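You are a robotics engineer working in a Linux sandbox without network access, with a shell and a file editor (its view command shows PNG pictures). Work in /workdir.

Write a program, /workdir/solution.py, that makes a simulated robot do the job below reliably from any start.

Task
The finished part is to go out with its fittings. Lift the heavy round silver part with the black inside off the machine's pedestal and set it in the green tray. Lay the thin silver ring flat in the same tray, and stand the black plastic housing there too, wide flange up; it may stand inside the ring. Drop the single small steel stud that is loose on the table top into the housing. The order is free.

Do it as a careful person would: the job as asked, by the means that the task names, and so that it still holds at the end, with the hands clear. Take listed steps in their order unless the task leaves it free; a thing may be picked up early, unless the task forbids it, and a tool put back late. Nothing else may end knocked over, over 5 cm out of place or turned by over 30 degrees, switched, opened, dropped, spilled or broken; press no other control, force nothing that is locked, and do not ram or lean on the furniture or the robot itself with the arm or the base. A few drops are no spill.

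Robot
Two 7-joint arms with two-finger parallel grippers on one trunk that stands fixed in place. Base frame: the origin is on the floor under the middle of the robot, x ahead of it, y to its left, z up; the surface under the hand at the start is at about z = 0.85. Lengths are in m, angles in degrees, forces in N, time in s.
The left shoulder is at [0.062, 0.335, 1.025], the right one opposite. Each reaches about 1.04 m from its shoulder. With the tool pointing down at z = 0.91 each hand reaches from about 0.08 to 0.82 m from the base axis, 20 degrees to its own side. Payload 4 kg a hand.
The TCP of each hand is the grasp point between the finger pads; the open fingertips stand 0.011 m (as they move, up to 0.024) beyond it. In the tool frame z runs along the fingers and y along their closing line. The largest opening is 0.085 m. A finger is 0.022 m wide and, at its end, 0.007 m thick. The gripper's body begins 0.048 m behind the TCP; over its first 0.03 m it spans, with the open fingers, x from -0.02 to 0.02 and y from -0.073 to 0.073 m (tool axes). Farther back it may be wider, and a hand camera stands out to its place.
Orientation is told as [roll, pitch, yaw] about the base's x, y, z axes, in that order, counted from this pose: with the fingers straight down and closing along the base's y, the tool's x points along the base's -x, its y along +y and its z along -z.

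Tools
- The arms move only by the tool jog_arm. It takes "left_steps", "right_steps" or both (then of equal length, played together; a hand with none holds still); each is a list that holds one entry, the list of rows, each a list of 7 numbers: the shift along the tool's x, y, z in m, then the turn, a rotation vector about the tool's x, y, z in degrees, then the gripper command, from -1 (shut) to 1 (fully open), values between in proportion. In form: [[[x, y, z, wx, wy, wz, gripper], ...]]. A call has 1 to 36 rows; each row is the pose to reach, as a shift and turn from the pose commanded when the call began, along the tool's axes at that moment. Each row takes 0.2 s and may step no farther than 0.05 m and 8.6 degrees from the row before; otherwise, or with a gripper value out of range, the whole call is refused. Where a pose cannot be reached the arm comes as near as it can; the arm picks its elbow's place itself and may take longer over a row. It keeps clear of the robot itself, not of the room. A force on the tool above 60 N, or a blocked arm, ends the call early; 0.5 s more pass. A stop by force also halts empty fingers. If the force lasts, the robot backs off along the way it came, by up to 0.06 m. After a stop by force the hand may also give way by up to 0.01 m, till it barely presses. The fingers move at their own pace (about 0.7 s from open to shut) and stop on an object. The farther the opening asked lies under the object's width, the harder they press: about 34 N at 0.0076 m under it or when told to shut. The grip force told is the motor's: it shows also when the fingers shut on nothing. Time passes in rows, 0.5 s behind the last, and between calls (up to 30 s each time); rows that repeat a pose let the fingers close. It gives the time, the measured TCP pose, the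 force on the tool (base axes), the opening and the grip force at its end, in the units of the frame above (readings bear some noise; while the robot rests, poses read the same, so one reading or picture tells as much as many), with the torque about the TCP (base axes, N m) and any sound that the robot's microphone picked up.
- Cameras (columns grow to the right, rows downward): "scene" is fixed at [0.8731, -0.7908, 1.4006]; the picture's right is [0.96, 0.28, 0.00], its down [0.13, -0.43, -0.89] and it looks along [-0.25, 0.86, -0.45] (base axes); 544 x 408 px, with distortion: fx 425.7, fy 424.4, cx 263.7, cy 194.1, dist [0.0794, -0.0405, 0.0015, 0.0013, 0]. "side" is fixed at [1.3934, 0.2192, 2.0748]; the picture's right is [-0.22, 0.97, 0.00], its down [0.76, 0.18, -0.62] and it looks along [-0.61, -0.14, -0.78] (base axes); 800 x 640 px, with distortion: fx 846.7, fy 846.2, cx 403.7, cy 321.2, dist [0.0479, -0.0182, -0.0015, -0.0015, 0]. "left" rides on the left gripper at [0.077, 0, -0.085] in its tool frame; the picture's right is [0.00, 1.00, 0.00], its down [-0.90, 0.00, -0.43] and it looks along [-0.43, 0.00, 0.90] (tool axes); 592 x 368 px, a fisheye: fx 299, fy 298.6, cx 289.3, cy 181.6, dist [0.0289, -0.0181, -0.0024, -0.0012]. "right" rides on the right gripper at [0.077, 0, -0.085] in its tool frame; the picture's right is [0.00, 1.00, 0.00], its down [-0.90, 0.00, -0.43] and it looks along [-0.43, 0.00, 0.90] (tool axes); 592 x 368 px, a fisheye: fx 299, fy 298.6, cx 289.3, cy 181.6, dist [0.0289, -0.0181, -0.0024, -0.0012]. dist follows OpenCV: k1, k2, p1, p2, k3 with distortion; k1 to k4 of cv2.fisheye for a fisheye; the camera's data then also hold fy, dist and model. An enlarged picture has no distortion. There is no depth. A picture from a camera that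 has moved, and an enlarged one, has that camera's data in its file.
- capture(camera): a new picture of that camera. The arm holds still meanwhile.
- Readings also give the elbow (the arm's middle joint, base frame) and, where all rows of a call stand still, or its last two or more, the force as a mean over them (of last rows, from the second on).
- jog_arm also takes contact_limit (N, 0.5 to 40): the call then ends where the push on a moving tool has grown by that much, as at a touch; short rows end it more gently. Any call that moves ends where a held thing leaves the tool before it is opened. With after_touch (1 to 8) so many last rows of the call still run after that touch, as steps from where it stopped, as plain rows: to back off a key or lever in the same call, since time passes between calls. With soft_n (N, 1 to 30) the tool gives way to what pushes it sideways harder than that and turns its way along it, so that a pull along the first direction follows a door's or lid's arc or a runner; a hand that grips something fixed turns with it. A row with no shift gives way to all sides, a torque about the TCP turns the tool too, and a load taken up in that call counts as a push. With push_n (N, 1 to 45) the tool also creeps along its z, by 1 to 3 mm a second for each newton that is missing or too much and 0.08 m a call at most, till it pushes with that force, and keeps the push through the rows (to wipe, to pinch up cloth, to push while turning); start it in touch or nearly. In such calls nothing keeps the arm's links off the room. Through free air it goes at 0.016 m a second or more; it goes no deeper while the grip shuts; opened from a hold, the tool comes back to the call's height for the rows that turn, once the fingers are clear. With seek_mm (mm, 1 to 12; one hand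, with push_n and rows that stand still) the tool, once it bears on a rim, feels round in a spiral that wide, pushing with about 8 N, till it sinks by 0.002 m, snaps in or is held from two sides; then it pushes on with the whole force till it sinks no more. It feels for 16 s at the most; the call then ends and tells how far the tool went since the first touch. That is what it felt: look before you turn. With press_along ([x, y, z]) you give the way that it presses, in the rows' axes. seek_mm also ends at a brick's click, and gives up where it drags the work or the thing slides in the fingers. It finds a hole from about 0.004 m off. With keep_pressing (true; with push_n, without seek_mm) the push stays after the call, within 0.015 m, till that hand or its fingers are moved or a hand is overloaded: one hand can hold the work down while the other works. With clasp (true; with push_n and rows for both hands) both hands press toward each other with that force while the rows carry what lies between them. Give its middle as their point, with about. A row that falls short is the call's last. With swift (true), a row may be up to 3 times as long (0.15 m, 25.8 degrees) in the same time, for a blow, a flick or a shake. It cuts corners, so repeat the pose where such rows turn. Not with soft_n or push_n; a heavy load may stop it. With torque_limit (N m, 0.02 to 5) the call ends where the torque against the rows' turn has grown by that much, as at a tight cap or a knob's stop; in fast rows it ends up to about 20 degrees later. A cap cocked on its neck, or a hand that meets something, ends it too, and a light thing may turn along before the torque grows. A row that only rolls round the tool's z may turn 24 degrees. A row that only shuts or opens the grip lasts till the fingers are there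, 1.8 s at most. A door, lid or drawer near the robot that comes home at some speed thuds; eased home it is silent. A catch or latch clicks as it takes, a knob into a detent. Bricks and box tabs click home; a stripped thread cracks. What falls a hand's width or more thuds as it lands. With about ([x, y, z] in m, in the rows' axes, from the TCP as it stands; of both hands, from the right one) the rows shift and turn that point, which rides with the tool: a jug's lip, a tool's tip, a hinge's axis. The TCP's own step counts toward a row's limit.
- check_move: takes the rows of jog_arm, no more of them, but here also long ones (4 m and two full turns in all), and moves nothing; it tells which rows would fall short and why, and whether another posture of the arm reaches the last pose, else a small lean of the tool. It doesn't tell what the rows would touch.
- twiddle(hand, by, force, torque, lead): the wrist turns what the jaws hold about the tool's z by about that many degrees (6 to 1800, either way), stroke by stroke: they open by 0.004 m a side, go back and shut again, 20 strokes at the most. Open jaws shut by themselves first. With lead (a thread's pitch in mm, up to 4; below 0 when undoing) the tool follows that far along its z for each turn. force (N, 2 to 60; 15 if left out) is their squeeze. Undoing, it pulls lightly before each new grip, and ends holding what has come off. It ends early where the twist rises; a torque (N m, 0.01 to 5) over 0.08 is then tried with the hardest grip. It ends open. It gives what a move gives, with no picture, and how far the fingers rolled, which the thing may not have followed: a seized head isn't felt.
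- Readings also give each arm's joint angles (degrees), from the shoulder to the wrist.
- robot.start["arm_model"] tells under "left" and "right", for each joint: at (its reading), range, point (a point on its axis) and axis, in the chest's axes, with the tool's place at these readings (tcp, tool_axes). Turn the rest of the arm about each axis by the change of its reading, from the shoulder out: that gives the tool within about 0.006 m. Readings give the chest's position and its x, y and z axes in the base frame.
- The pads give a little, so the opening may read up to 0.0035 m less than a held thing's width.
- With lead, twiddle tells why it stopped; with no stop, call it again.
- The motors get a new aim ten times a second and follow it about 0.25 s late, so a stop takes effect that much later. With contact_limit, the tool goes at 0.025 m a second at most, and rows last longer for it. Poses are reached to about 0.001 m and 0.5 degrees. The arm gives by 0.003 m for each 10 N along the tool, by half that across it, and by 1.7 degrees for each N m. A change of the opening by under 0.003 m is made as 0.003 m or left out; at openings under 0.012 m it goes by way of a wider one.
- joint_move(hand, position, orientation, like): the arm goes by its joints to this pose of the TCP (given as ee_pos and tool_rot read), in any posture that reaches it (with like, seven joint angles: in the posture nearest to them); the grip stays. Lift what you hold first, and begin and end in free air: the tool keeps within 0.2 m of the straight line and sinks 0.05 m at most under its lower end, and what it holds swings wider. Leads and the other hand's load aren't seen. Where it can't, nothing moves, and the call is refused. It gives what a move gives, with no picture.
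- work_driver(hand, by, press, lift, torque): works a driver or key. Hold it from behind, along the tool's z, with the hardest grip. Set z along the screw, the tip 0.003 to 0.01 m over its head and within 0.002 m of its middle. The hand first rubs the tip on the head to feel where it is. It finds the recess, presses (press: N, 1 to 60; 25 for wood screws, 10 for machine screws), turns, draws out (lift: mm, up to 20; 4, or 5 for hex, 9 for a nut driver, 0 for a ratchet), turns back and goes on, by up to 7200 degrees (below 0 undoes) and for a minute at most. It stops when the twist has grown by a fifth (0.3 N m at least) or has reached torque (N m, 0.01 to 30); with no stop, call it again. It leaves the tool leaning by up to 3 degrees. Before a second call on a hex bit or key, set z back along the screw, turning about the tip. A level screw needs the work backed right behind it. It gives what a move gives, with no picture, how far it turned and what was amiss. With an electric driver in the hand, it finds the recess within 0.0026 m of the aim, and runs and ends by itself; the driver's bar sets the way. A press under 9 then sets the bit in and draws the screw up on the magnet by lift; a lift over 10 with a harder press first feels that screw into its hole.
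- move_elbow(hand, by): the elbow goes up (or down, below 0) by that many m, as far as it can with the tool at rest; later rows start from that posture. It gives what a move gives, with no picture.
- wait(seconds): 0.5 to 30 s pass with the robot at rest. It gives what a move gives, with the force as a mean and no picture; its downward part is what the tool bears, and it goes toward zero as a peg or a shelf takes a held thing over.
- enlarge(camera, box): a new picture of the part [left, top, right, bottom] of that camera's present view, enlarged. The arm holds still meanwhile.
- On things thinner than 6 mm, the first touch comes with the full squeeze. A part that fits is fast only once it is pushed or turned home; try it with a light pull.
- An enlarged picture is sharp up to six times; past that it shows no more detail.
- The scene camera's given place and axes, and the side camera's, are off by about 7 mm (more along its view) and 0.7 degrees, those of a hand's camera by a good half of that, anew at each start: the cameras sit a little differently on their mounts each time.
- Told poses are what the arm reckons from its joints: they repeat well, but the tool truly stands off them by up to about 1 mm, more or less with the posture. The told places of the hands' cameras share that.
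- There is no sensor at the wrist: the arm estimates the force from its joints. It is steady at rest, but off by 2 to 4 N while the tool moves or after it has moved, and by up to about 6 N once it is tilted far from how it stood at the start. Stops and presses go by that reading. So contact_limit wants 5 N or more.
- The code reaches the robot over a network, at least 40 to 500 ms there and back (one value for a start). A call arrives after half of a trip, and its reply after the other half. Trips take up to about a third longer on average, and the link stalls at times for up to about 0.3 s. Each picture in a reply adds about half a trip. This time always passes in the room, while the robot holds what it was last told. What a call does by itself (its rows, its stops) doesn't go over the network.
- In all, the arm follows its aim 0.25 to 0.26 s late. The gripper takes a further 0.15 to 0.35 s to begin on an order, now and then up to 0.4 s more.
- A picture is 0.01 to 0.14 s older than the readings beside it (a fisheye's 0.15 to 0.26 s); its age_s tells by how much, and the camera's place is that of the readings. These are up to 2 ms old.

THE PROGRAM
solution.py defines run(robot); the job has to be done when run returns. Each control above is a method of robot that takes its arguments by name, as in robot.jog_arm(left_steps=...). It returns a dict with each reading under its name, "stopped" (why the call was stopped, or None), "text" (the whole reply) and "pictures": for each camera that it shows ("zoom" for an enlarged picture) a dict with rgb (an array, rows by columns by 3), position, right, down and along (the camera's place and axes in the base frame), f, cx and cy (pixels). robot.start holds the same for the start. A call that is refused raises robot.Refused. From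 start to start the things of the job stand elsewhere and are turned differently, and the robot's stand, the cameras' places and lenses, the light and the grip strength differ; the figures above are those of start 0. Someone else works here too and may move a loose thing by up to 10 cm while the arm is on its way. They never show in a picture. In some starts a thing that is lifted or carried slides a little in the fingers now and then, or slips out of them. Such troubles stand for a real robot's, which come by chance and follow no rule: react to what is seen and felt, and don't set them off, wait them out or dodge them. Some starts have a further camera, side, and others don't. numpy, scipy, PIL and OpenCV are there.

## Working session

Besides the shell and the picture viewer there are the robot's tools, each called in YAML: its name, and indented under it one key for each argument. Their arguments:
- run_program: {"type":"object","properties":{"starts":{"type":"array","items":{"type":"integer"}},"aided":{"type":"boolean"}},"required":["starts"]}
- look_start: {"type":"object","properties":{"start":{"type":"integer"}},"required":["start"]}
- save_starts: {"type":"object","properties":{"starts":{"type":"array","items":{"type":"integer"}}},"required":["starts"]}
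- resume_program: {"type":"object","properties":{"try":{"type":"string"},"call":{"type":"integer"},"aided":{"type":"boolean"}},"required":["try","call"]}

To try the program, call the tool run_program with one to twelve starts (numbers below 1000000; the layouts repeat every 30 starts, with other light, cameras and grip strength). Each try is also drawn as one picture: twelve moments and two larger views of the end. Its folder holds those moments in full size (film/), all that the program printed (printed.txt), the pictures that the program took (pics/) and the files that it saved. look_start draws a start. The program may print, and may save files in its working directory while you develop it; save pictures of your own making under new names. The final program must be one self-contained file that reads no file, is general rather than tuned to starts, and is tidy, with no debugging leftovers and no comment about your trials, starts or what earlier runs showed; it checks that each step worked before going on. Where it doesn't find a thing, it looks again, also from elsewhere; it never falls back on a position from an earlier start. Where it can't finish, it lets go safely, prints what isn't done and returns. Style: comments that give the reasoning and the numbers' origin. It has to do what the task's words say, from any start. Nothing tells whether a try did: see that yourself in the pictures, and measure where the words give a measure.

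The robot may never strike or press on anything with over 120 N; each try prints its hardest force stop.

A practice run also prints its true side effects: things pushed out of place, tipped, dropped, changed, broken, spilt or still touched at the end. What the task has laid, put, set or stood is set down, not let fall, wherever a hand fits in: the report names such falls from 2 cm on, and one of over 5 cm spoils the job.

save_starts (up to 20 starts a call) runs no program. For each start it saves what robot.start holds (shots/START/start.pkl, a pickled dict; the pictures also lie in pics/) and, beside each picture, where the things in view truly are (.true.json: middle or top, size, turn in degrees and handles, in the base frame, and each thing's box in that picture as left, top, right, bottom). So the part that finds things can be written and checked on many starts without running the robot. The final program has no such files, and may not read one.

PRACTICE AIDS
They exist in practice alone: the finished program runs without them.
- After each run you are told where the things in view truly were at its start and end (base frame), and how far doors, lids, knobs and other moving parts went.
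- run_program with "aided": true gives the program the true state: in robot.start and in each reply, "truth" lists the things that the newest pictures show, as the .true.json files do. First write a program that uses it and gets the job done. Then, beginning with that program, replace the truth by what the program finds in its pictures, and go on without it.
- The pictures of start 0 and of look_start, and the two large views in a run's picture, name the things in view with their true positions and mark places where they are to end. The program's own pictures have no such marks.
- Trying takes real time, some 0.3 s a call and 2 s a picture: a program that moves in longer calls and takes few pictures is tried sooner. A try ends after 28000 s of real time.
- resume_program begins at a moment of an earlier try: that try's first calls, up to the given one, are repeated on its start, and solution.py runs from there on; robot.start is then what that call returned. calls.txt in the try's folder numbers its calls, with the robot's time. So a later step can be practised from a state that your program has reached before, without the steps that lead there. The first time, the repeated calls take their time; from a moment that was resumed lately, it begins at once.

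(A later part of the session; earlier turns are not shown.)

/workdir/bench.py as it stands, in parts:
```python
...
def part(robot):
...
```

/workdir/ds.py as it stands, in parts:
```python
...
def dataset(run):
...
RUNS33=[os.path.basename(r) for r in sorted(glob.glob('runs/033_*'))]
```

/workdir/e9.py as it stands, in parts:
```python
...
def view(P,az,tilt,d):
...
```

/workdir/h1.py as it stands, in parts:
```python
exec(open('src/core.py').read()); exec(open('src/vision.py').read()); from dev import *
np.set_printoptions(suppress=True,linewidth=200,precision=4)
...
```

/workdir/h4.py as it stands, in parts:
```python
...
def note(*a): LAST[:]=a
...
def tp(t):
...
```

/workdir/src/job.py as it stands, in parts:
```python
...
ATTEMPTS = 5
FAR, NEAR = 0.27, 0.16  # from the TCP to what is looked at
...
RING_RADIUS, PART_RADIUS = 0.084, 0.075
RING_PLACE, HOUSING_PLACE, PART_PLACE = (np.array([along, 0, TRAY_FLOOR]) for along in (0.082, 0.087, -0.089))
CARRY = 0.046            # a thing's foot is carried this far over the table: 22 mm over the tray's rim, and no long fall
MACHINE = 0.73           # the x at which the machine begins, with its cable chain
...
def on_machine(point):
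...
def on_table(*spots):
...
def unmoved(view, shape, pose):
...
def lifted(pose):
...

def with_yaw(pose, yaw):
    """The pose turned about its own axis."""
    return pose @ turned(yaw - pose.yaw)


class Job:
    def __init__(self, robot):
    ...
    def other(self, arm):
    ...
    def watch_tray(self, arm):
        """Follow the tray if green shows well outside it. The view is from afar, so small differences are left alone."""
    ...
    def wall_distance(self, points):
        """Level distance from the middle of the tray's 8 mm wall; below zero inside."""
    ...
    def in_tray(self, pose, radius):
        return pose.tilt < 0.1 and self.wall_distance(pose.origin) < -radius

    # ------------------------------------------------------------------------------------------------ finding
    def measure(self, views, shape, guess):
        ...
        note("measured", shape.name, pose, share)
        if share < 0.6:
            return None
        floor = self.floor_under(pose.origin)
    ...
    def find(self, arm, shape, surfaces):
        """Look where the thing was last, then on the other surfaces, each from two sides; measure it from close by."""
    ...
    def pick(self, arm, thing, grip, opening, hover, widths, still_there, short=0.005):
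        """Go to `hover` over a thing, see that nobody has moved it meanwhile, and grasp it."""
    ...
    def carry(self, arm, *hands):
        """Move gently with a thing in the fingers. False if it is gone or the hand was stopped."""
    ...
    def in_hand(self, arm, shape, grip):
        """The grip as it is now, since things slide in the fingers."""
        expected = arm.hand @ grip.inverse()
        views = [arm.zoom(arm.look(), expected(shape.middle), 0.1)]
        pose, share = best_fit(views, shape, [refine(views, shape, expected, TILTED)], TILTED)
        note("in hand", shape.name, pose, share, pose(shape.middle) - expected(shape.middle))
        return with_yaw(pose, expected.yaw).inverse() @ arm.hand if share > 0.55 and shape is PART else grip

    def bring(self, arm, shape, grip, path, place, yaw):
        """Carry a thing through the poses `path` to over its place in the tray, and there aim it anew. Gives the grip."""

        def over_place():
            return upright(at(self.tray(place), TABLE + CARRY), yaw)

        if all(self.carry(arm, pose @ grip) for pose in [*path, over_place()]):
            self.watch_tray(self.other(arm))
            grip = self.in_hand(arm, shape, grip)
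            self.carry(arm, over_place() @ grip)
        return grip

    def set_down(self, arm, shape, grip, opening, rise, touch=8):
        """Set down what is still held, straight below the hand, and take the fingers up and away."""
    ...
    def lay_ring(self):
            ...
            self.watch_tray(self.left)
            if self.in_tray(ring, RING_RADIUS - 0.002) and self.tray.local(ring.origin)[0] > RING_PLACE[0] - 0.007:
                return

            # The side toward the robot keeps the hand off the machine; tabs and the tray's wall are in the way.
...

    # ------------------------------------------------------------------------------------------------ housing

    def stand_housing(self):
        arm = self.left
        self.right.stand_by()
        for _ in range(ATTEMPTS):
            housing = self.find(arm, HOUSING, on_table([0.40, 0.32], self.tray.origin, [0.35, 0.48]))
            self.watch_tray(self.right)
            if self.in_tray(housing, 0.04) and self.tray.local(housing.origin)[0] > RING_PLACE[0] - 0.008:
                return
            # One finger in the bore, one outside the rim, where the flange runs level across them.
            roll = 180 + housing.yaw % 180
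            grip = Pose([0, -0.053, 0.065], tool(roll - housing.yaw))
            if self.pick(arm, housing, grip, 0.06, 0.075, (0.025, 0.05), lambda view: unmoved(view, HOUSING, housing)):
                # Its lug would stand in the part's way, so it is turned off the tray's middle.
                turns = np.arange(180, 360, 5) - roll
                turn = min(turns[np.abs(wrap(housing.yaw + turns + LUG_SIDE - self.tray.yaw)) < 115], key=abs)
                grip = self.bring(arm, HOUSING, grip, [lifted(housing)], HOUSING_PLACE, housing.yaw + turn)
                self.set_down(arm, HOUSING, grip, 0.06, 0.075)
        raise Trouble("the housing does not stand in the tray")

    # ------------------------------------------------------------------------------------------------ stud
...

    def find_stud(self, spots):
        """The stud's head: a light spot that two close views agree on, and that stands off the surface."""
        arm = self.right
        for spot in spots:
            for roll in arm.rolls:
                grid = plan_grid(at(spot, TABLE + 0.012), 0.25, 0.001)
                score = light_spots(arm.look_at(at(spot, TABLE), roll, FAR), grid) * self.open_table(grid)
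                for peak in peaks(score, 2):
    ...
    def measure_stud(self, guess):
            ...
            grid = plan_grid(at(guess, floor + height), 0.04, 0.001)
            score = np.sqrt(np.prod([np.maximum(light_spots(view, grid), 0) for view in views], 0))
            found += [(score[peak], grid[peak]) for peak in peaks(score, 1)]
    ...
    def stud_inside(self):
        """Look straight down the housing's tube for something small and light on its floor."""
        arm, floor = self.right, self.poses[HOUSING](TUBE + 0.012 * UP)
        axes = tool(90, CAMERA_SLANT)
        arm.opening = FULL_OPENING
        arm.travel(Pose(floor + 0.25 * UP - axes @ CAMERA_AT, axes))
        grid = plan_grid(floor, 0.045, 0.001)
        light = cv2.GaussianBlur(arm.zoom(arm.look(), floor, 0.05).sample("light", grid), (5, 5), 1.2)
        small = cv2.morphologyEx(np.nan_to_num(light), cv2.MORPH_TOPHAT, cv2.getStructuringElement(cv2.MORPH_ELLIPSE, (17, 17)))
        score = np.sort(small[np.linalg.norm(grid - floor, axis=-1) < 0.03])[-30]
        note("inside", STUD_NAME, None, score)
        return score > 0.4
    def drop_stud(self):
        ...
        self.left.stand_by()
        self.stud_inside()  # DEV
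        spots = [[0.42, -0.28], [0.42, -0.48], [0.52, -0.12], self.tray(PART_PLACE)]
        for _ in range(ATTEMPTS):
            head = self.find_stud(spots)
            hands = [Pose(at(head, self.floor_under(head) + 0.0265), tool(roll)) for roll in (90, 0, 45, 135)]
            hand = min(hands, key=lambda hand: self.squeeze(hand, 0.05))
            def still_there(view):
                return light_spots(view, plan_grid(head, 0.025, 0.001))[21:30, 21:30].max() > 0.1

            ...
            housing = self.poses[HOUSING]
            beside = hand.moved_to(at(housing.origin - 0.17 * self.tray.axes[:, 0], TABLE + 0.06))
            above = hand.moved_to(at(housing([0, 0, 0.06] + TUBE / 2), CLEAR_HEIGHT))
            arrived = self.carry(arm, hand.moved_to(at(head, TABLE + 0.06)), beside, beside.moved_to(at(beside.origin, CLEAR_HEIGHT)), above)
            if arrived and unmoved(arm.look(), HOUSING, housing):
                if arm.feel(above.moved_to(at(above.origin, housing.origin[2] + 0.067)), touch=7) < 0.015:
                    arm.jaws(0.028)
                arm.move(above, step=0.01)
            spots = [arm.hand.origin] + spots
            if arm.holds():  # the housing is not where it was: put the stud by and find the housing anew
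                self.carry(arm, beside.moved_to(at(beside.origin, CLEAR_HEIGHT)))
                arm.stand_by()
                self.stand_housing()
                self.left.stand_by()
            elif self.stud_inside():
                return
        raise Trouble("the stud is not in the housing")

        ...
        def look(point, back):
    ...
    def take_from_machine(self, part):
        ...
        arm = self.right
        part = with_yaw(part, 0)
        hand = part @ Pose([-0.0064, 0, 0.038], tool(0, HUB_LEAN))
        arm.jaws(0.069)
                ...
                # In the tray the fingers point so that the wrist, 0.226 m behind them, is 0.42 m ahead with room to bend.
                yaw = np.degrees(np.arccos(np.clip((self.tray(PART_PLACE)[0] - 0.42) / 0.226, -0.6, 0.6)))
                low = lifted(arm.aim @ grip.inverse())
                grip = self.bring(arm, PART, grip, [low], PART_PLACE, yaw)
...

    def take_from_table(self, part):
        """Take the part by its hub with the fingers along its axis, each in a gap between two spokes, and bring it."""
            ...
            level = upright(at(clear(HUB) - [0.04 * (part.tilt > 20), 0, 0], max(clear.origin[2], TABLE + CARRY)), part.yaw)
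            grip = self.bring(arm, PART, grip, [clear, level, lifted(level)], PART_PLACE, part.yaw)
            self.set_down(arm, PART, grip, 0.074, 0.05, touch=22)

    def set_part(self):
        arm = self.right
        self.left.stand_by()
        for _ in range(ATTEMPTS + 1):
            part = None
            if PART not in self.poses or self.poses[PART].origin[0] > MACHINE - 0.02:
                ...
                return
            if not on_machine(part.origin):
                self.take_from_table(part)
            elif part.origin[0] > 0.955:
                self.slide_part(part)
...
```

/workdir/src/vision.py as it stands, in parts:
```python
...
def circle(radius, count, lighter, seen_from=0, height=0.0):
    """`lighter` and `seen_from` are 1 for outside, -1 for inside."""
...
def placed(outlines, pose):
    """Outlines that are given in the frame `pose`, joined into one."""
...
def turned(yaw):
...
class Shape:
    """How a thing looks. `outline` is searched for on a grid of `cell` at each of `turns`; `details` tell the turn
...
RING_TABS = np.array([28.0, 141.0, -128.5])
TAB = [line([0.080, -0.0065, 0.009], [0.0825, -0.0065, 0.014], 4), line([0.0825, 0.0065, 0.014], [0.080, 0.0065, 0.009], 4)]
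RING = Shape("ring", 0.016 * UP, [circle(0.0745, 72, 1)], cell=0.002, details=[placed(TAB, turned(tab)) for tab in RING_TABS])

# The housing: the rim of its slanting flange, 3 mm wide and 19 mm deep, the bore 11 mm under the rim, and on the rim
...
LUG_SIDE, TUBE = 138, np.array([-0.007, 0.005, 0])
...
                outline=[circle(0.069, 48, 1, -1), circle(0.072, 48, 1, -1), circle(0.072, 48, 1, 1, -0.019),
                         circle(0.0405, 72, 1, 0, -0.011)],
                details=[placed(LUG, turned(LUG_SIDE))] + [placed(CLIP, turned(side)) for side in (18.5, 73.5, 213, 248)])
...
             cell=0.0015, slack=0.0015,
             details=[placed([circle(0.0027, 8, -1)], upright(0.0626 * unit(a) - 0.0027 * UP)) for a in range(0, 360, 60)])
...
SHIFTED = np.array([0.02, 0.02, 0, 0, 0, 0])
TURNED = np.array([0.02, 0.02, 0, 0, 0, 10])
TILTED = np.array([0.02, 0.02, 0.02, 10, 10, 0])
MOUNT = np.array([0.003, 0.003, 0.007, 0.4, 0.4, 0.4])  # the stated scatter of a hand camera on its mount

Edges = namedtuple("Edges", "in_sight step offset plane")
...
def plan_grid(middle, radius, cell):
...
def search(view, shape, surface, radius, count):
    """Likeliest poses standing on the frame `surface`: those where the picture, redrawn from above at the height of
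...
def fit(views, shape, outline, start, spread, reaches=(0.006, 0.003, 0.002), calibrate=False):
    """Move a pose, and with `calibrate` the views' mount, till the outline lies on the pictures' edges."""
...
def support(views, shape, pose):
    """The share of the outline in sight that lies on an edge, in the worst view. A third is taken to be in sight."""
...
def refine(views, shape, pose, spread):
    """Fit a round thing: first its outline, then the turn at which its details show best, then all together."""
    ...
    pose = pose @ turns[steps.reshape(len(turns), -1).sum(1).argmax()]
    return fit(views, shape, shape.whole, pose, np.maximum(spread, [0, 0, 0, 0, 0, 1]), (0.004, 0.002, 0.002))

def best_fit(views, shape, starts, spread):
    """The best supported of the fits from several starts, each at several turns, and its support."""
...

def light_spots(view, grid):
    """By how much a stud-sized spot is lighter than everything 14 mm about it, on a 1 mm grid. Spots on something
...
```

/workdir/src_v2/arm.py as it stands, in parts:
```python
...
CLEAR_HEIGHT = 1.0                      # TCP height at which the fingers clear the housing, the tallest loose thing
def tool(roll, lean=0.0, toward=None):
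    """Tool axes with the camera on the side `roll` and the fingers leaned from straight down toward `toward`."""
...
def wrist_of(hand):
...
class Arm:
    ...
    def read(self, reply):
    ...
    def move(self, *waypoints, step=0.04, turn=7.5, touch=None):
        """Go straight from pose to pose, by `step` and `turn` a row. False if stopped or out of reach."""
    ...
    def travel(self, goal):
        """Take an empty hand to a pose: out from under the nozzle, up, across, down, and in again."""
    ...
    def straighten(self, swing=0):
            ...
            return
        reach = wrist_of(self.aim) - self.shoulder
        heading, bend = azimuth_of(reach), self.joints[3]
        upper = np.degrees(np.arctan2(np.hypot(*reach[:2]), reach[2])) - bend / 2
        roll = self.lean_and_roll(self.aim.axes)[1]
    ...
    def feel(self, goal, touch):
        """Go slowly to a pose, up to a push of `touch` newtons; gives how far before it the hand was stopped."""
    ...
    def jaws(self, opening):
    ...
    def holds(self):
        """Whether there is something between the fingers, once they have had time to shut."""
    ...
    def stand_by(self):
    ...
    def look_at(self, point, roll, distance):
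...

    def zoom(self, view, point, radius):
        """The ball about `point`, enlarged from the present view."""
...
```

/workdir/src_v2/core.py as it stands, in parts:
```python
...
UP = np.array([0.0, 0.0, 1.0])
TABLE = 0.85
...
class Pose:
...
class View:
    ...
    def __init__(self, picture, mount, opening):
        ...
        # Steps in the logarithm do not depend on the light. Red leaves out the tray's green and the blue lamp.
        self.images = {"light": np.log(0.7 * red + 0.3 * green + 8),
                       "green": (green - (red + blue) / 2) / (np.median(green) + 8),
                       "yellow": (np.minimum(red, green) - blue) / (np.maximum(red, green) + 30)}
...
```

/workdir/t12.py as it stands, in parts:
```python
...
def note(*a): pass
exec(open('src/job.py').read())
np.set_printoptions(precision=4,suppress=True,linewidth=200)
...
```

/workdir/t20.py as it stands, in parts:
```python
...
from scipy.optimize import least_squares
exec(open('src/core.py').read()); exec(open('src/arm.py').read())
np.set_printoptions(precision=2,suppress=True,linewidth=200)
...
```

```bash
cd /workdir && python3 - <<'E'
def sub(path, pairs):
    s=open(path).read()
    for a,b in pairs:
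        assert s.count(a)==1,(path,a,s.count(a))
        s=s.replace(a,b)
    open(path,'w').write(s)
sub('src/core.py',[('''        self.images = {"light": np.log(0.7 * red + 0.3 * green + 8),
''','''        light = np.log(0.7 * red + 0.3 * green + 8)
        self.images = {"light": light,
                       "steel": light - 2 * np.maximum(green - np.maximum(red, blue), 0) / (green + 8),
''')])
sub('src/arm.py',[('''            return
        reach = wrist_of(self.aim) - self.shoulder
''','''            return
        self.move(self.aim.raised(max(CLEAR_HEIGHT + 0.07 - self.aim.origin[2], 0)))  # a joint move may dip by 0.05 m
        reach = wrist_of(self.aim) - self.shoulder
'''),('''    def zoom(self''','''    def look_down(self, point, height):
        """A picture with the camera straight above `point`."""
        axes = tool(self.rolls[0], CAMERA_SLANT)
        self.opening = FULL_OPENING
        self.travel(Pose(point + height * UP - axes @ CAMERA_AT, axes))
        return self.look()

    def zoom(self''')])
s=open('src/vision.py').read()
s=s[:s.index('def light_spots')]+'''def spots(view, grid, size):
    """By how much a spot of `size` mm on a 1 mm grid is lighter and less green than all that lies 13 mm about it."""
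    steel = view.sample("steel", grid)
    inner, outer = (cv2.GaussianBlur(steel, (width, width), width / 4) for width in (size, 5))
    about = [np.roll(outer, np.round(13 * way[:2]).astype(int), (0, 1)) for way in unit(np.arange(0, 360, 22.5))]
    return np.nan_to_num(inner - np.sort(about, 0)[-2])


def stud_spots(view, grid):
    """Spots on something much darker than the table, as the machine's bolts are, do not count."""
    light = view.sample("light", grid)
    return spots(view, grid, 11) * (cv2.medianBlur(np.uint8(np.nan_to_num(light) > np.nanmedian(light) - 0.4), 35) > 0)
'''
s=s.replace('''details=[placed(TAB, turned(tab)) for tab in RING_TABS])
''','''details=[placed(TAB, turned(tab)) for tab in RING_TABS])
RING_ARC = Shape("ring", RING.middle, [circle(0.0745, 144, 1)[48:97]], cell=0.002)  # the third of it toward -x
''')
open('src/vision.py','w').write(s)

sub('src/job.py',[
('''CARRY = 0.046 ''','''BESIDE = np.array([0.29, 0, 0])  # room on the table beyond each end of the tray
CARRY = 0.046 '''),
('''        if share < 0.6:
            return None''','''        if share < 0.55:
            return None'''),
('''        """The grip as it is now, since things slide in the fingers."""
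        expected = arm.hand @ grip.inverse()
        views = [arm.zoom(arm.look(), expected(shape.middle), 0.1)]
        pose, share = best_fit(views, shape, [refine(views, shape, expected, TILTED)], TILTED)
        note("in hand", shape.name, pose, share, pose(shape.middle) - expected(shape.middle))
        return with_yaw(pose, expected.yaw).inverse() @ arm.hand if share > 0.55 and shape is PART else grip

    def bring(self, arm, shape, grip, path, place, yaw):
        """Carry a thing through the poses `path` to over its place in the tray, and there aim it anew. Gives the grip."""

        def over_place():
            return upright(at(self.tray(place), TABLE + CARRY), yaw)

        if all(self.carry(arm, pose @ grip) for pose in [*path, over_place()]):
            self.watch_tray(self.other(arm))
            grip = self.in_hand(arm, shape, grip)
            self.carry(arm, over_place() @ grip)
        return grip
''','''        """The grip as it is now. Things slide in the fingers, mostly by swinging down about them."""
        expected = arm.hand @ grip.inverse()
        views = [arm.zoom(arm.look(), expected(shape.middle), 0.1)]
        pivot = unit(azimuth_of(expected.origin - arm.hand.origin) + 90)
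        swung = [Pose(arm.hand.origin, spin(angle * pivot) @ arm.hand.axes) @ grip.inverse() for angle in range(0, 40, 5)]
        pose = max((fit(views, shape, shape.whole, start, FREE) for start in swung), key=lambda p: support(views, shape, p))
        note("in hand", shape.name, pose, support(views, shape, pose), pose(shape.middle) - expected(shape.middle))
        return pose.inverse() @ arm.hand if support(views, shape, pose) > 0.65 else grip

    def bring(self, arm, shape, grip, path, place, yaw):
        """Carry a thing through the poses `path` to over `place` (tray axes), and there aim it anew; where the way
        ends early, just level it. Gives the grip. The ring's bead shines too unevenly to be measured from so near."""

        def over_place():
            return upright(at(self.tray(place), TABLE + CARRY), yaw)

        arrived = all(self.carry(arm, pose @ grip) for pose in [*path, over_place()])
        if arm.holds():
            self.watch_tray(self.other(arm))
            grip = grip if shape is RING else self.in_hand(arm, shape, grip)
            self.carry(arm, (over_place() if arrived else lifted(arm.aim @ grip.inverse())) @ grip)
        return grip
'''),
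('''            if self.in_tray(ring, RING_RADIUS - 0.002) and self.tray.local(ring.origin)[0] > RING_PLACE[0] - 0.007:
                return
''','''            if self.in_own_half(ring, RING_RADIUS):
                return
'''),
('''        return pose.tilt < 0.1 and self.wall_distance(pose.origin) < -radius
''','''        """Whether a round thing rests level on the tray's floor."""
        return pose.tilt < 0.1 and self.wall_distance(pose.origin) < -radius

    def in_own_half(self, pose, radius):
        """The same for the ring or the housing, which also have to leave the part 3 mm of room."""
        return self.in_tray(pose, radius - 0.002) and self.tray.local(pose.origin)[0] > 0.0725
'''),
('''    # ------------------------------------------------------------------------------------------------ housing

    def stand_housing(self):
        arm = self.left
        self.right.stand_by()
        for _ in range(ATTEMPTS):
            housing = self.find(arm, HOUSING, on_table([0.40, 0.32], self.tray.origin, [0.35, 0.48]))
            self.watch_tray(self.right)
            if self.in_tray(housing, 0.04) and self.tray.local(housing.origin)[0] > RING_PLACE[0] - 0.008:
                return
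            # One finger in the bore, one outside the rim, where the flange runs level across them.
            roll = 180 + housing.yaw % 180
            grip = Pose([0, -0.053, 0.065], tool(roll - housing.yaw))
            if self.pick(arm, housing, grip, 0.06, 0.075, (0.025, 0.05), lambda view: unmoved(view, HOUSING, housing)):
                # Its lug would stand in the part's way, so it is turned off the tray's middle.
                turns = np.arange(180, 360, 5) - roll
                turn = min(turns[np.abs(wrap(housing.yaw + turns + LUG_SIDE - self.tray.yaw)) < 115], key=abs)
                grip = self.bring(arm, HOUSING, grip, [lifted(housing)], HOUSING_PLACE, housing.yaw + turn)
                self.set_down(arm, HOUSING, grip, 0.06, 0.075)
        raise Trouble("the housing does not stand in the tray")
''','''    def ring_in_place(self):
        """Check the ring by the arc that shows beside the housing, seen from the part's half of the tray."""
        arm, laid = self.right, upright(self.poses[RING].origin, self.tray.yaw)
        views = [arm.zoom(arm.look_at(self.tray(PART_PLACE), 0, NEAR), laid([-0.05, 0, 0.016]), 0.09)]
        ring = fit(views, RING_ARC, RING_ARC.whole, search(views[0], RING_ARC, laid, 0.012, 1)[0], SHIFTED)
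        note("arc", RING.name, ring, support(views, RING_ARC, ring))
        return support(views, RING_ARC, ring) > 0.5 and self.in_own_half(ring, RING_RADIUS - 0.003)

    # ------------------------------------------------------------------------------------------------ housing

    def find_housing(self):
        self.right.stand_by()
        housing = self.find(self.left, HOUSING, on_table([0.40, 0.32], self.tray.origin, [0.35, 0.48]))
        self.watch_tray(self.right)
        return housing

    def move_housing(self, housing, place):
        """One finger goes in the bore and one outside the rim, where the flange runs level across them and the tube
        is hidden under it: so the bore's edge is pressed midway against the rim's wall, and the housing hangs level."""
        arm, roll = self.left, 180 + housing.yaw % 180
        grip = Pose([0, 0.056, 0.081], tool(roll - housing.yaw))
        if self.pick(arm, housing, grip, 0.06, 0.058, (0.027, 0.036), lambda view: unmoved(view, HOUSING, housing)):
            # Its lug would stand in the part's way, so it is turned off the tray's middle.
            turns = np.arange(180, 360, 5) - roll
            turn = min(turns[np.abs(wrap(housing.yaw + turns + LUG_SIDE - self.tray.yaw)) < 115], key=abs)
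            grip = self.bring(arm, HOUSING, grip, [lifted(housing)], place, housing.yaw + turn)
            self.set_down(arm, HOUSING, grip, 0.06, 0.058)

    def stand_housing(self):
        for _ in range(ATTEMPTS):
            housing = self.find_housing()
            if self.in_own_half(housing, 0.05):
                return
            self.move_housing(housing, HOUSING_PLACE)
        raise Trouble("the housing does not stand in the tray")
'''),
("light_spots(arm.look_at(at(spot, TABLE), roll, FAR), grid)","stud_spots(arm.look_at(at(spot, TABLE), roll, FAR), grid)"),
("np.maximum(light_spots(view, grid), 0)","np.maximum(stud_spots(view, grid), 0)"),
("return light_spots(view, plan_grid","return stud_spots(view, plan_grid"),
('''        axes = tool(90, CAMERA_SLANT)
        arm.opening = FULL_OPENING
        arm.travel(Pose(floor + 0.25 * UP - axes @ CAMERA_AT, axes))
        grid = plan_grid(floor, 0.045, 0.001)
        light = cv2.GaussianBlur(arm.zoom(arm.look(), floor, 0.05).sample("light", grid), (5, 5), 1.2)
        small = cv2.morphologyEx(np.nan_to_num(light), cv2.MORPH_TOPHAT, cv2.getStructuringElement(cv2.MORPH_ELLIPSE, (17, 17)))
        score = np.sort(small[np.linalg.norm(grid - floor, axis=-1) < 0.03])[-30]
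''','''        grid = plan_grid(floor, 0.05, 0.001)
        score = spots(arm.zoom(arm.look_down(floor, 0.25), floor, 0.06), grid, 5)
        score = np.sort(score[np.linalg.norm(grid - floor, axis=-1) < 0.036])[-10]
'''),
('''    def find_stud(self, spots):''','''    def find_stud(self, places):'''),
('''        for spot in spots:
            for roll in arm.rolls:''','''        for spot in places:
            for roll in arm.rolls:'''),
('''        self.stud_inside()  # DEV
        spots = [[0.42, -0.28], [0.42, -0.48], [0.52, -0.12], self.tray(PART_PLACE)]
        for _ in range(ATTEMPTS):
            head = self.find_stud(spots)
''','''        places = [[0.42, -0.28], [0.42, -0.48], [0.52, -0.12], self.tray(PART_PLACE)]
        for _ in range(ATTEMPTS):
            head = self.find_stud(places)
'''),
('''            beside = hand.moved_to(at(housing.origin - 0.17 * self.tray.axes[:, 0], TABLE + 0.06))
            above = hand.moved_to(at(housing([0, 0, 0.06] + TUBE / 2), CLEAR_HEIGHT))
            arrived = self.carry(arm, hand.moved_to(at(head, TABLE + 0.06)), beside, beside.moved_to(at(beside.origin, CLEAR_HEIGHT)), above)
            if arrived and unmoved(arm.look(), HOUSING, housing):
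                if arm.feel(above.moved_to(at(above.origin, housing.origin[2] + 0.067)), touch=7) < 0.015:
                    arm.jaws(0.028)
                arm.move(above, step=0.01)
            spots = [arm.hand.origin] + spots
            if arm.holds():  # the housing is not where it was: put the stud by and find the housing anew
                self.carry(arm, beside.moved_to(at(beside.origin, CLEAR_HEIGHT)))
                arm.stand_by()
                self.stand_housing()
                self.left.stand_by()
            elif self.stud_inside():
                return
''','''            beside, bore = housing.origin - 0.15 * self.tray.axes[:, 0], housing([0, 0, 0.06] + TUBE / 2)
            way = [hand.moved_to(at(point, height)) for point, height in
                   ((head, TABLE + 0.06), (beside, TABLE + 0.06), (beside, CLEAR_HEIGHT), (bore, CLEAR_HEIGHT))]
            if self.carry(arm, *way) and unmoved(arm.look(), HOUSING, housing):
                if arm.feel(hand.moved_to(at(bore, housing.origin[2] + 0.067)), touch=7) < 0.015:
                    arm.jaws(0.028)
                arm.move(way[-1], step=0.01)
            if arm.holds():  # the housing is not where it was: put the stud back and see to the housing first
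                self.carry(arm, arm.aim.moved_to(way[2].origin), way[1], way[0])
                self.stand_housing()
                self.left.stand_by()
                continue
            places = [arm.hand.origin] + places
            if self.stud_inside():
                return
'''),
('''        part = with_yaw(part, 0)
        hand = part @ Pose''','''        hand = part @ turned(-part.yaw) @ Pose'''),
('''                yaw = np.degrees(np.arccos(np.clip((self.tray(PART_PLACE)[0] - 0.42) / 0.226, -0.6, 0.6)))
''','''                yaw = part.yaw + np.degrees(np.arccos(np.clip((self.tray(PART_PLACE)[0] - 0.42) / 0.226, -0.6, 0.6)))
'''),
('''def with_yaw(pose, yaw):
    """The pose turned about its own axis."""
    return pose @ turned(yaw - pose.yaw)


''',''),
('''    def take_from_table(self, part):''','''    def take_from_table(self, part, place):'''),
('''[clear, level, lifted(level)], PART_PLACE, part.yaw)''','''[clear, level, lifted(level)], place, part.yaw)'''),
('''    def set_part(self):
        arm = self.right
        self.left.stand_by()
        for _ in range(ATTEMPTS + 1):
''','''    def make_room(self):
        """If the ring has been pushed into the part's half, lift the housing out and lay both anew."""
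        self.left.stand_by()
        if RING in self.poses and self.in_tray(self.poses[RING], 0.05) and not self.ring_in_place():
            self.move_housing(self.find_housing(), BESIDE)
            self.lay_ring()
            self.stand_housing()
            self.left.stand_by()

    def set_part(self):
        arm = self.right
        self.make_room()
        for _ in range(ATTEMPTS + 2):
'''),
('''            if not on_machine(part.origin):
                self.take_from_table(part)
''','''            if apart(part.origin, self.tray(PART_PLACE)) < 0.02:  # it rests on something in its place
                self.take_from_table(part, -BESIDE)
                self.make_room()
            elif not on_machine(part.origin):
                self.take_from_table(part, PART_PLACE)
'''),
])
sub('src/vision.py',[('''TILTED = np.array([0.02, 0.02, 0.02, 10, 10, 0])
''','''TILTED = np.array([0.02, 0.02, 0.02, 10, 10, 0])
FREE = np.array([0.02, 0.02, 0.02, 10, 10, 2])
'''),("np.maximum(spread, [0, 0, 0, 0, 0, 1])","np.maximum(spread, [0, 0, 0, 0, 0, 1])")])
E
cat > s4.py <<'E'
from h4 import *
class J2(Job):
    def __init__(s): s.poses={}
for r in RUNS33:
    H=None
    for d in dataset(r):
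        if d['name']=='housing': H=d['true']
        if d['kind']=='inside':
            v=views(d,View)[0]; floor=tp(H)(TUBE+0.012*UP); grid=plan_grid(floor,0.05,0.001)
            print(r[-2:],'inside',round(np.sort(spots(v,grid,5)[np.linalg.norm(grid-floor,axis=-1)<0.036])[-10],2),end='; ')
        if d['kind'] in('spot','stud') and apart(d['got'][0],d['true']['centre'])<.01:
            g=plan_grid(at(d['true']['centre'],d['true']['centre'][2]+.007),.06,.001)
            print(d['kind'],[round(float(stud_spots(v,g)[52:69,52:69].max()),2) for v in views(d,View)],end='; ')
    print()
E
python3 s4.py
```

```text
60 inside 0.12; spot [0.35]; stud [0.33, 0.5]; 60 inside 2.31; 
61 inside 0.13; spot [0.39]; stud [0.34, 0.41]; 61 inside 2.32; 
62 inside 0.18; spot [0.28]; stud [0.31, 0.36]; spot [0.64]; stud [0.51, 0.45]; spot [0.0]; spot [0.39]; spot [0.68]; stud [0.56, 0.43]; 
63 inside 0.15; spot [0.31]; stud [0.29, 0.45]; 63 inside 2.27; 
65 inside 0.27; spot [0.59]; stud [0.37, 0.38]; 
66 inside 0.15; spot [0.5]; stud [0.34, 0.45]; 66 inside 1.03; 
67 inside 0.11; spot [0.42]; stud [0.42, 0.44]; 67 inside 2.35; 
68 inside 0.18; spot [0.39]; stud [0.36, 0.52]; 68 inside 2.08; 
69 inside 0.11; spot [0.43]; stud [0.35, 0.52]; 69 inside 0.66; 
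70 inside 0.14; spot [0.66]; stud [0.49, 0.21]; 70 inside 1.59; 
71 inside 0.11; spot [0.4]; stud [0.48, 0.46]; 71 inside 1.66; 
73 inside 0.11; spot [0.51]; stud [0.41, 0.55]; 73 inside 1.29; 
```

```bash
cd /workdir && ls && cat mk.sh && wc -l src/*.py && cat src/core.py
```

```text
__pycache__
bench.py
cam.py
cap.py
debug.py
dev.py
ds.py
e1.py
e10.py
e11.py
e12.py
e13.py
e2.py
e3.py
e4.py
e5.py
e6.py
e7.py
e8.py
e9.py
h1.py
h2.py
h3.py
h4.py
h5.py
h6.py
kin.py
lib0.py
m.png
mk.sh
mont.py
off.py
pics
pr.sh
runs
s1.py
s2.py
s3.py
s4.py
shots
solution.py
src
src_v1
src_v2
start0
t1.py
t10.py
t11.py
t12.py
t13.py
t14.py
t15.py
t16.py
t17.py
t18.py
t19.py
t2.py
t20.py
t21.py
t3.py
t4.py
t5.py
t6.py
t7.py
t8.py
t9.py
truth.py
v
x1.py
x2.py
x3.py
x4.py
x5.py
x6.py
x7.py
#!/bin/bash
cat src/core.py src/vision.py src/arm.py src/job.py "$@" > solution.py; python3 -m py_compile solution.py
  165 src/arm.py
  147 src/core.py
  496 src/job.py
  186 src/vision.py
  994 total
from collections import namedtuple

import cv2
import numpy as np
from scipy.optimize import least_squares
from scipy.spatial.transform import Rotation

UP = np.array([0.0, 0.0, 1.0])
TABLE = 0.85


class Trouble(Exception):
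    """A step that cannot be finished."""


# ---------------------------------------------------------------------------------------------------- geometry

def unit(azimuth):
    """Level unit vector(s) at an azimuth in degrees."""
    a = np.radians(azimuth)
    return np.stack([np.cos(a), np.sin(a), np.zeros_like(a)], -1)


def azimuth_of(v):
    return float(np.degrees(np.arctan2(v[1], v[0])))


def wrap(angle, period=360.0):
    return (angle + period / 2) % period - period / 2


def spin(degrees):
    """Rotation matrix of a rotation vector in degrees."""
    return Rotation.from_rotvec(np.radians(degrees)).as_matrix()


def at(p, z):
    return np.array([p[0], p[1], z], float)


def apart(p, q):
    """Level distance."""
    return float(np.hypot(p[0] - q[0], p[1] - q[1]))


class Pose:
    """A frame; called, it gives base coordinates. A thing's origin is the middle of its foot, a hand's is its TCP."""

    def __init__(self, origin, axes):
        self.origin, self.axes = np.array(origin, float), axes
        self.tilt = float(np.degrees(np.arccos(np.clip(axes[2, 2], -1, 1))))
        self.yaw = azimuth_of(axes[:, 0])

    def __call__(self, local):
        return self.origin + np.asarray(local) @ self.axes.T

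    def local(self, points):
        return (points - self.origin) @ self.axes

    def __matmul__(self, inner):
        return Pose(self(inner.origin), self.axes @ inner.axes)

    def inverse(self):
        return Pose(self.local(np.zeros(3)), self.axes.T)

    def nudged(self, change):
        return Pose(self.origin + change[:3], spin(change[3:]) @ self.axes)

    def moved_to(self, origin):
        return Pose(origin, self.axes)

    def raised(self, by):
        return Pose(self.origin + by * UP, self.axes)


def upright(origin, yaw=0.0):
    return Pose(origin, spin(yaw * UP))


# ---------------------------------------------------------------------------------------------------- pictures

CAMERA_AT = np.array([0.077, 0.0, -0.085])  # hand camera in tool axes
CAMERA_SLANT = 25.5                         # degrees that it looks toward the fingers
CAMERA_AXES = spin([0, -CAMERA_SLANT, 0]) @ spin([0, 0, 90])
FULL_OPENING = 0.085


def fingertip(opening):
    """How far the fingertips stand beyond the TCP. They swing on 57 mm links: 11 mm when open, 24 mm when shut."""
    return np.sqrt(0.0569 ** 2 - (opening / 2 - 0.0054) ** 2) - 0.0321


class View:
    """A hand camera's picture. `mount` corrects the told camera pose: shift (m) and turn (degrees), camera axes."""

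    def __init__(self, picture, mount, opening):
        self.picture, self.opening = picture, opening
        self.focal = np.array([picture["f"], picture.get("fy", picture["f"])], float)
        self.middle = np.array([picture["cx"], picture["cy"]], float)
        self.fisheye = picture["dist"] if picture.get("model") == "fisheye" else None
        self.rgb = cv2.GaussianBlur(np.asarray(picture["rgb"], np.float32), (0, 0), 0.8)
        red, green, blue = np.moveaxis(self.rgb, -1, 0)
        # Steps in the logarithm do not depend on the light. Red leaves out the tray's green and the blue lamp.
        light = np.log(0.7 * red + 0.3 * green + 8)
        self.images = {"light": light,
                       "steel": light - 2 * np.maximum(green - np.maximum(red, blue), 0) / (green + 8),
                       "green": (green - (red + blue) / 2) / (np.median(green) + 8),
                       "yellow": (np.minimum(red, green) - blue) / (np.maximum(red, green) + 30)}
        self.set_mount(mount)

    def set_mount(self, mount):
        told = np.array([self.picture[axis] for axis in ("right", "down", "along")], float)
        self.mount = mount
        self.position = np.array(self.picture["position"], float) + mount[:3] @ told
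        self.axes = spin(mount[3:]) @ told

    def local(self, points):
        return (points - self.position) @ self.axes.T

    def project(self, points):
        q = self.local(points)
        if self.fisheye is None:
            scale = 1 / np.maximum(q[..., 2], 1e-3)
        else:
            r = np.maximum(np.hypot(q[..., 0], q[..., 1]), 1e-9)
            angle = np.minimum(np.arctan2(r, q[..., 2]), 1.4)
            scale = angle * np.polyval([*self.fisheye[::-1], 1.0], angle ** 2) / r
        return self.middle + self.focal * q[..., :2] * scale[..., None]

    def behind_gripper(self, points):
        """Whether the line of sight meets a finger (22 mm wide, spreading out behind its tip) or the palm."""
        sight = self.local(points) @ CAMERA_AXES.T
        hidden = np.zeros(sight.shape[:-1], bool)
        for side in (0.015, 0.0, -0.015):
            share = (side - CAMERA_AT[0]) / np.minimum(sight[..., 0], -1e-6)
            out = np.abs(share * sight[..., 1]) - self.opening / 2
            back = fingertip(self.opening) + 0.005 - CAMERA_AT[2] - share * sight[..., 2]
            hidden |= (share < 1) & (back > 0) & (out < 0.012 + 0.5 * back) & ((out > -0.005) | (back > 0.055))
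        return hidden

    def sample(self, image, points):
        """Values of one of `images` at points (rows x columns x 3); NaN where they are not in sight."""
        values = cv2.remap(self.images[image], self.project(points).astype(np.float32), None, cv2.INTER_LINEAR,
                           borderValue=np.nan)
        return np.where(self.behind_gripper(points), np.float32("nan"), values)
```

```bash
cd /workdir && cat src/vision.py
```

```text
# ---------------------------------------------------------------------------------------------------- outlines
# An outline is an array of rows: a point, the way to the lighter (greener) side of the edge, the edge's tangent, and
# the side from which it shows. That matters for a wall: seen from outside, its foot is the edge and not its top.

def circle(radius, count, lighter, seen_from=0, height=0.0):
    """`lighter` and `seen_from` are 1 for outside, -1 for inside."""
    around = np.arange(count) * 360 / count
    return np.hstack([radius * unit(around) + height * UP, lighter * unit(around), unit(around + 90), seen_from * unit(around)])


def line(start, end, count, seen_from=0):
    """The lighter side is on the left of the way from start to end; `seen_from` is 1 for that side."""
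    along = np.subtract(end, start) / np.linalg.norm(np.subtract(end, start))
    left = unit(azimuth_of(along) + 90)
    return np.hstack([np.linspace(start, end, count), np.tile([*left, *along, *seen_from * left], (count, 1))])


def placed(outlines, pose):
    """Outlines that are given in the frame `pose`, joined into one."""
    return (np.vstack(outlines).reshape(-1, 3) @ pose.axes.T).reshape(-1, 12) + np.r_[pose.origin, np.zeros(9)]


def facing(outline, pose, view):
    return ((pose.local(view.position) - outline[:, :3]) * outline[:, 9:]).sum(1) >= 0


def turned(yaw):
    return upright(np.zeros(3), yaw)


class Shape:
    """How a thing looks. `outline` is searched for on a grid of `cell` at each of `turns`; `details` tell the turn
    of a round thing. Both are given in the frame `face`, which stands at `middle` and slants down toward x.
    An edge counts as seen within `slack`; `shows` is the share of the edges that can be seen at one time."""

    def __init__(self, name, middle, outline, cell, details=(), slant=0.0, turns=(0,), slack=0.002, shows=1.0, image="light"):
        self.name, self.cell, self.turns, self.slack, self.shows, self.image = name, cell, turns, slack, shows, image
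        self.middle = np.array(middle, float)
        self.face = Pose(middle, spin([0, slant, 0]))
        self.outline, self.whole = placed(outline, self.face), placed([*outline, *details], self.face)
        self.details = self.whole[len(self.outline):]
        self.radius = np.hypot(*self.whole[:, :2].T).max()


# The sizes were measured in calibrated pictures of the things.
TRAY_FLOOR, TRAY_RIM = 0.004, 0.024
TRAY_ROOM = np.array([0.172, 0.092])  # half the inner length and width
TRAY = Shape("green tray", TRAY_RIM * UP, cell=0.005, turns=range(0, 180, 4), slack=0.001, image="green",
             outline=[placed([line([along, out, 0], [-along, out, 0], count, 1)], turned(yaw + half))
                      for yaw, along, out, count in ((0, 0.16, 0.1004, 40), (90, 0.08, 0.1804, 20)) for half in (0, 180)])

# The ring: the inner edge of its shiny bead, and the sides of its three upright tabs.
RING_TABS = np.array([28.0, 141.0, -128.5])
TAB = [line([0.080, -0.0065, 0.009], [0.0825, -0.0065, 0.014], 4), line([0.0825, 0.0065, 0.014], [0.080, 0.0065, 0.009], 4)]
RING = Shape("ring", 0.016 * UP, [circle(0.0745, 72, 1)], cell=0.002, details=[placed(TAB, turned(tab)) for tab in RING_TABS])
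RING_ARC = Shape("ring", RING.middle, [circle(0.0745, 144, 1)[48:97]], cell=0.002)  # the third of it toward -x

# The housing: the rim of its slanting flange, 3 mm wide and 19 mm deep, the bore 11 mm under the rim, and on the rim
# a lug and four clips. The tube that it stands on is 9 mm off the bore.
LUG_SIDE, TUBE = 138, np.array([-0.007, 0.005, 0])
LUG = [line([0.074, 0.0105, 0], [0.084, 0.006, 0], 6), line([0.0858, 0.004, 0], [0.0858, -0.004, 0], 4),
       line([0.084, -0.006, 0], [0.074, -0.0105, 0], 6)]
CLIP = [line([0.0685, 0.006, 0], [0.067, 0.006, 0], 2), line([0.066, 0.004, 0], [0.066, -0.004, 0], 4),
        line([0.067, -0.006, 0], [0.0685, -0.006, 0], 2)]
HOUSING = Shape("housing", [0.0028, 0, 0.083], cell=0.0025, slant=14.9, turns=range(0, 360, 30), slack=0.0012, shows=0.82,
                outline=[circle(0.069, 48, 1, -1), circle(0.072, 48, 1, -1), circle(0.072, 48, 1, 1, -0.019),
                         circle(0.0405, 72, 1, 0, -0.011)],
                details=[placed(LUG, turned(LUG_SIDE))] + [placed(CLIP, turned(side)) for side in (18.5, 73.5, 213, 248)])

# The part: the bright cap on its hub, the inside of its rim, and six brass inserts, one between each two spokes.
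PART = Shape("round part", 0.0507 * UP, [circle(0.0075, 36, -1), circle(0.065, 36, 1, 0, 0.0093)],
             cell=0.0015, slack=0.0015,
             details=[placed([circle(0.0027, 8, -1)], upright(0.0626 * unit(a) - 0.0027 * UP)) for a in range(0, 360, 60)])

# How far a fit may take a pose: shifts in m, turns in degrees.
SHIFTED = np.array([0.02, 0.02, 0, 0, 0, 0])
TURNED = np.array([0.02, 0.02, 0, 0, 0, 10])
TILTED = np.array([0.02, 0.02, 0.02, 10, 10, 0])
FREE = np.array([0.02, 0.02, 0.02, 10, 10, 2])
MOUNT = np.array([0.003, 0.003, 0.007, 0.4, 0.4, 0.4])  # the stated scatter of a hand camera on its mount

Edges = namedtuple("Edges", "in_sight step offset plane")
EDGE_STEP = 0.05  # a 5 % step within 1.5 mm stands clear of the grain


def plan_grid(middle, radius, cell):
    steps = np.arange(-radius, radius + cell / 2, cell)
    return middle + np.stack([*np.meshgrid(steps, steps, indexing="ij"), np.zeros((len(steps),) * 2)], -1)


def peaks(score, count):
    """Indices of the highest local maxima."""
    tops = np.argwhere(score >= cv2.dilate(score, np.ones((9, 9), np.uint8)))
    return [tuple(top) for top in tops[np.argsort(-score[tuple(tops.T)])[:count]]]


def search(view, shape, surface, radius, count):
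    """Likeliest poses standing on the frame `surface`: those where the picture, redrawn from above at the height of
    each outline point, slopes the way that the outline says."""
    margin = int(shape.radius / shape.cell) + 2
    grid = plan_grid(np.zeros(3), radius + margin * shape.cell, shape.cell)
    size = len(grid) - 2 * margin
    heights = np.round(shape.outline[:, 2] / 0.004) * 0.004
    slopes = {}
    for height in set(heights):
        slope = np.gradient(cv2.GaussianBlur(view.sample(shape.image, surface(grid + height * UP)), (5, 5), 1))
        slopes[height] = np.nan_to_num(slope / (np.hypot(*slope) + 0.04))  # a glare counts no more than a plain edge
    scores = np.zeros((len(shape.turns), size, size), np.float32)
    for score, turn in zip(scores, shape.turns):
        for row, height in zip(placed([shape.outline], turned(turn)).astype(np.float32), heights):
            i, j = np.round(row[:2] / shape.cell).astype(int) + margin
            for slope, share in zip(slopes[height], row[3:5]):
                score += share * slope[i:i + size, j:j + size]
    return [surface @ upright(grid[i + margin, j + margin], shape.turns[scores[:, i, j].argmax()])
            for i, j in peaks(scores.max(0), count)]


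def trace(view, shape, outline, pose, reach):
    """The strongest edge within `reach` of each outline point; `plane` is the normal of the plane of sight through it."""
    points, normals, tangents = pose(outline[:, :3]), outline[:, 3:6] @ pose.axes.T, outline[:, 6:9] @ pose.axes.T
    offsets = np.arange(-reach - 0.00075, reach + 0.0008, 0.00025)
    profile = view.sample(shape.image, points[:, None] + offsets[:, None] * normals[:, None])
    rise = profile[:, 6:] - profile[:, :-6]
    in_sight = np.isfinite(rise).all(1) & facing(outline, pose, view)
    rise = np.where(in_sight[:, None], rise, 0)
    weight = np.maximum(rise - 0.7 * rise.max(1, keepdims=True), 0) + 1e-9
    offset = weight @ offsets[3:-3] / weight.sum(1)
    plane = np.cross(points + offset[:, None] * normals - view.position, tangents) @ view.axes.T
    return Edges(in_sight, rise.max(1), offset, plane / np.linalg.norm(plane, axis=1, keepdims=True))


def fit(views, shape, outline, start, spread, reaches=(0.006, 0.003, 0.002), calibrate=False):
    """Move a pose, and with `calibrate` the views' mount, till the outline lies on the pictures' edges."""

    def misses(change, edges, scale):
        points = start.nudged(change[:6] * spread)(outline[:, :3])
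        for view in views if calibrate else ():
            view.set_mount(change[6:] * MOUNT)
        return np.concatenate([change] + [(view.local(points) * e.plane).sum(1)[e.step > EDGE_STEP] / scale
                                          for view, e in zip(views, edges)])

    change = np.zeros(12 if calibrate else 6)
    for reach in reaches:
        edges = [trace(view, shape, outline, start.nudged(change[:6] * spread), reach) for view in views]
        change = least_squares(misses, change, loss="cauchy", args=(edges, max(reach / 5, shape.slack / 3)), max_nfev=15).x
        misses(change, edges, 1.0)
    return start.nudged(change[:6] * spread)


def support(views, shape, pose):
    """The share of the outline in sight that lies on an edge, in the worst view. A third is taken to be in sight."""
    shares = []
    for view in views:
        e = trace(view, shape, shape.whole, pose, shape.slack + 0.001)
        shares.append(np.sum((e.step > EDGE_STEP) & (np.abs(e.offset) < shape.slack)) / max(e.in_sight.sum(), len(e.step) / 3))
    return min(shares) / shape.shows


def refine(views, shape, pose, spread):
    """Fit a round thing: first its outline, then the turn at which its details show best, then all together."""
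    pose = fit(views, shape, shape.outline, pose, spread)
    turns = [shape.face @ turned(yaw) @ shape.face.inverse() for yaw in range(0, 360, 2)]
    copies = np.vstack([placed([shape.details], turn) for turn in turns])
    steps = sum(np.clip(trace(view, shape, copies, pose, shape.slack).step, 0, 0.3) for view in views)
    pose = pose @ turns[steps.reshape(len(turns), -1).sum(1).argmax()]
    return fit(views, shape, shape.whole, pose, np.maximum(spread, [0, 0, 0, 0, 0, 1]), (0.004, 0.002, 0.002))


def best_fit(views, shape, starts, spread):
    """The best supported of the fits from several starts, each at several turns, and its support."""
    poses = [refine(views, shape, pose @ turned(yaw), spread) for pose in starts for yaw in shape.turns[::2]]
    return max(((pose, support(views, shape, pose)) for pose in poses), key=lambda pair: pair[1])


def spots(view, grid, size):
    """By how much a spot of `size` mm on a 1 mm grid is lighter and less green than all that lies 13 mm about it."""
    steel = view.sample("steel", grid)
    inner, outer = (cv2.GaussianBlur(steel, (width, width), width / 4) for width in (size, 5))
    about = [np.roll(outer, np.round(13 * way[:2]).astype(int), (0, 1)) for way in unit(np.arange(0, 360, 22.5))]
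    return np.nan_to_num(inner - np.sort(about, 0)[-2])


def stud_spots(view, grid):
    """Spots on something much darker than the table, as the machine's bolts are, do not count."""
    light = view.sample("light", grid)
    return spots(view, grid, 11) * (cv2.medianBlur(np.uint8(np.nan_to_num(light) > np.nanmedian(light) - 0.4), 35) > 0)
```

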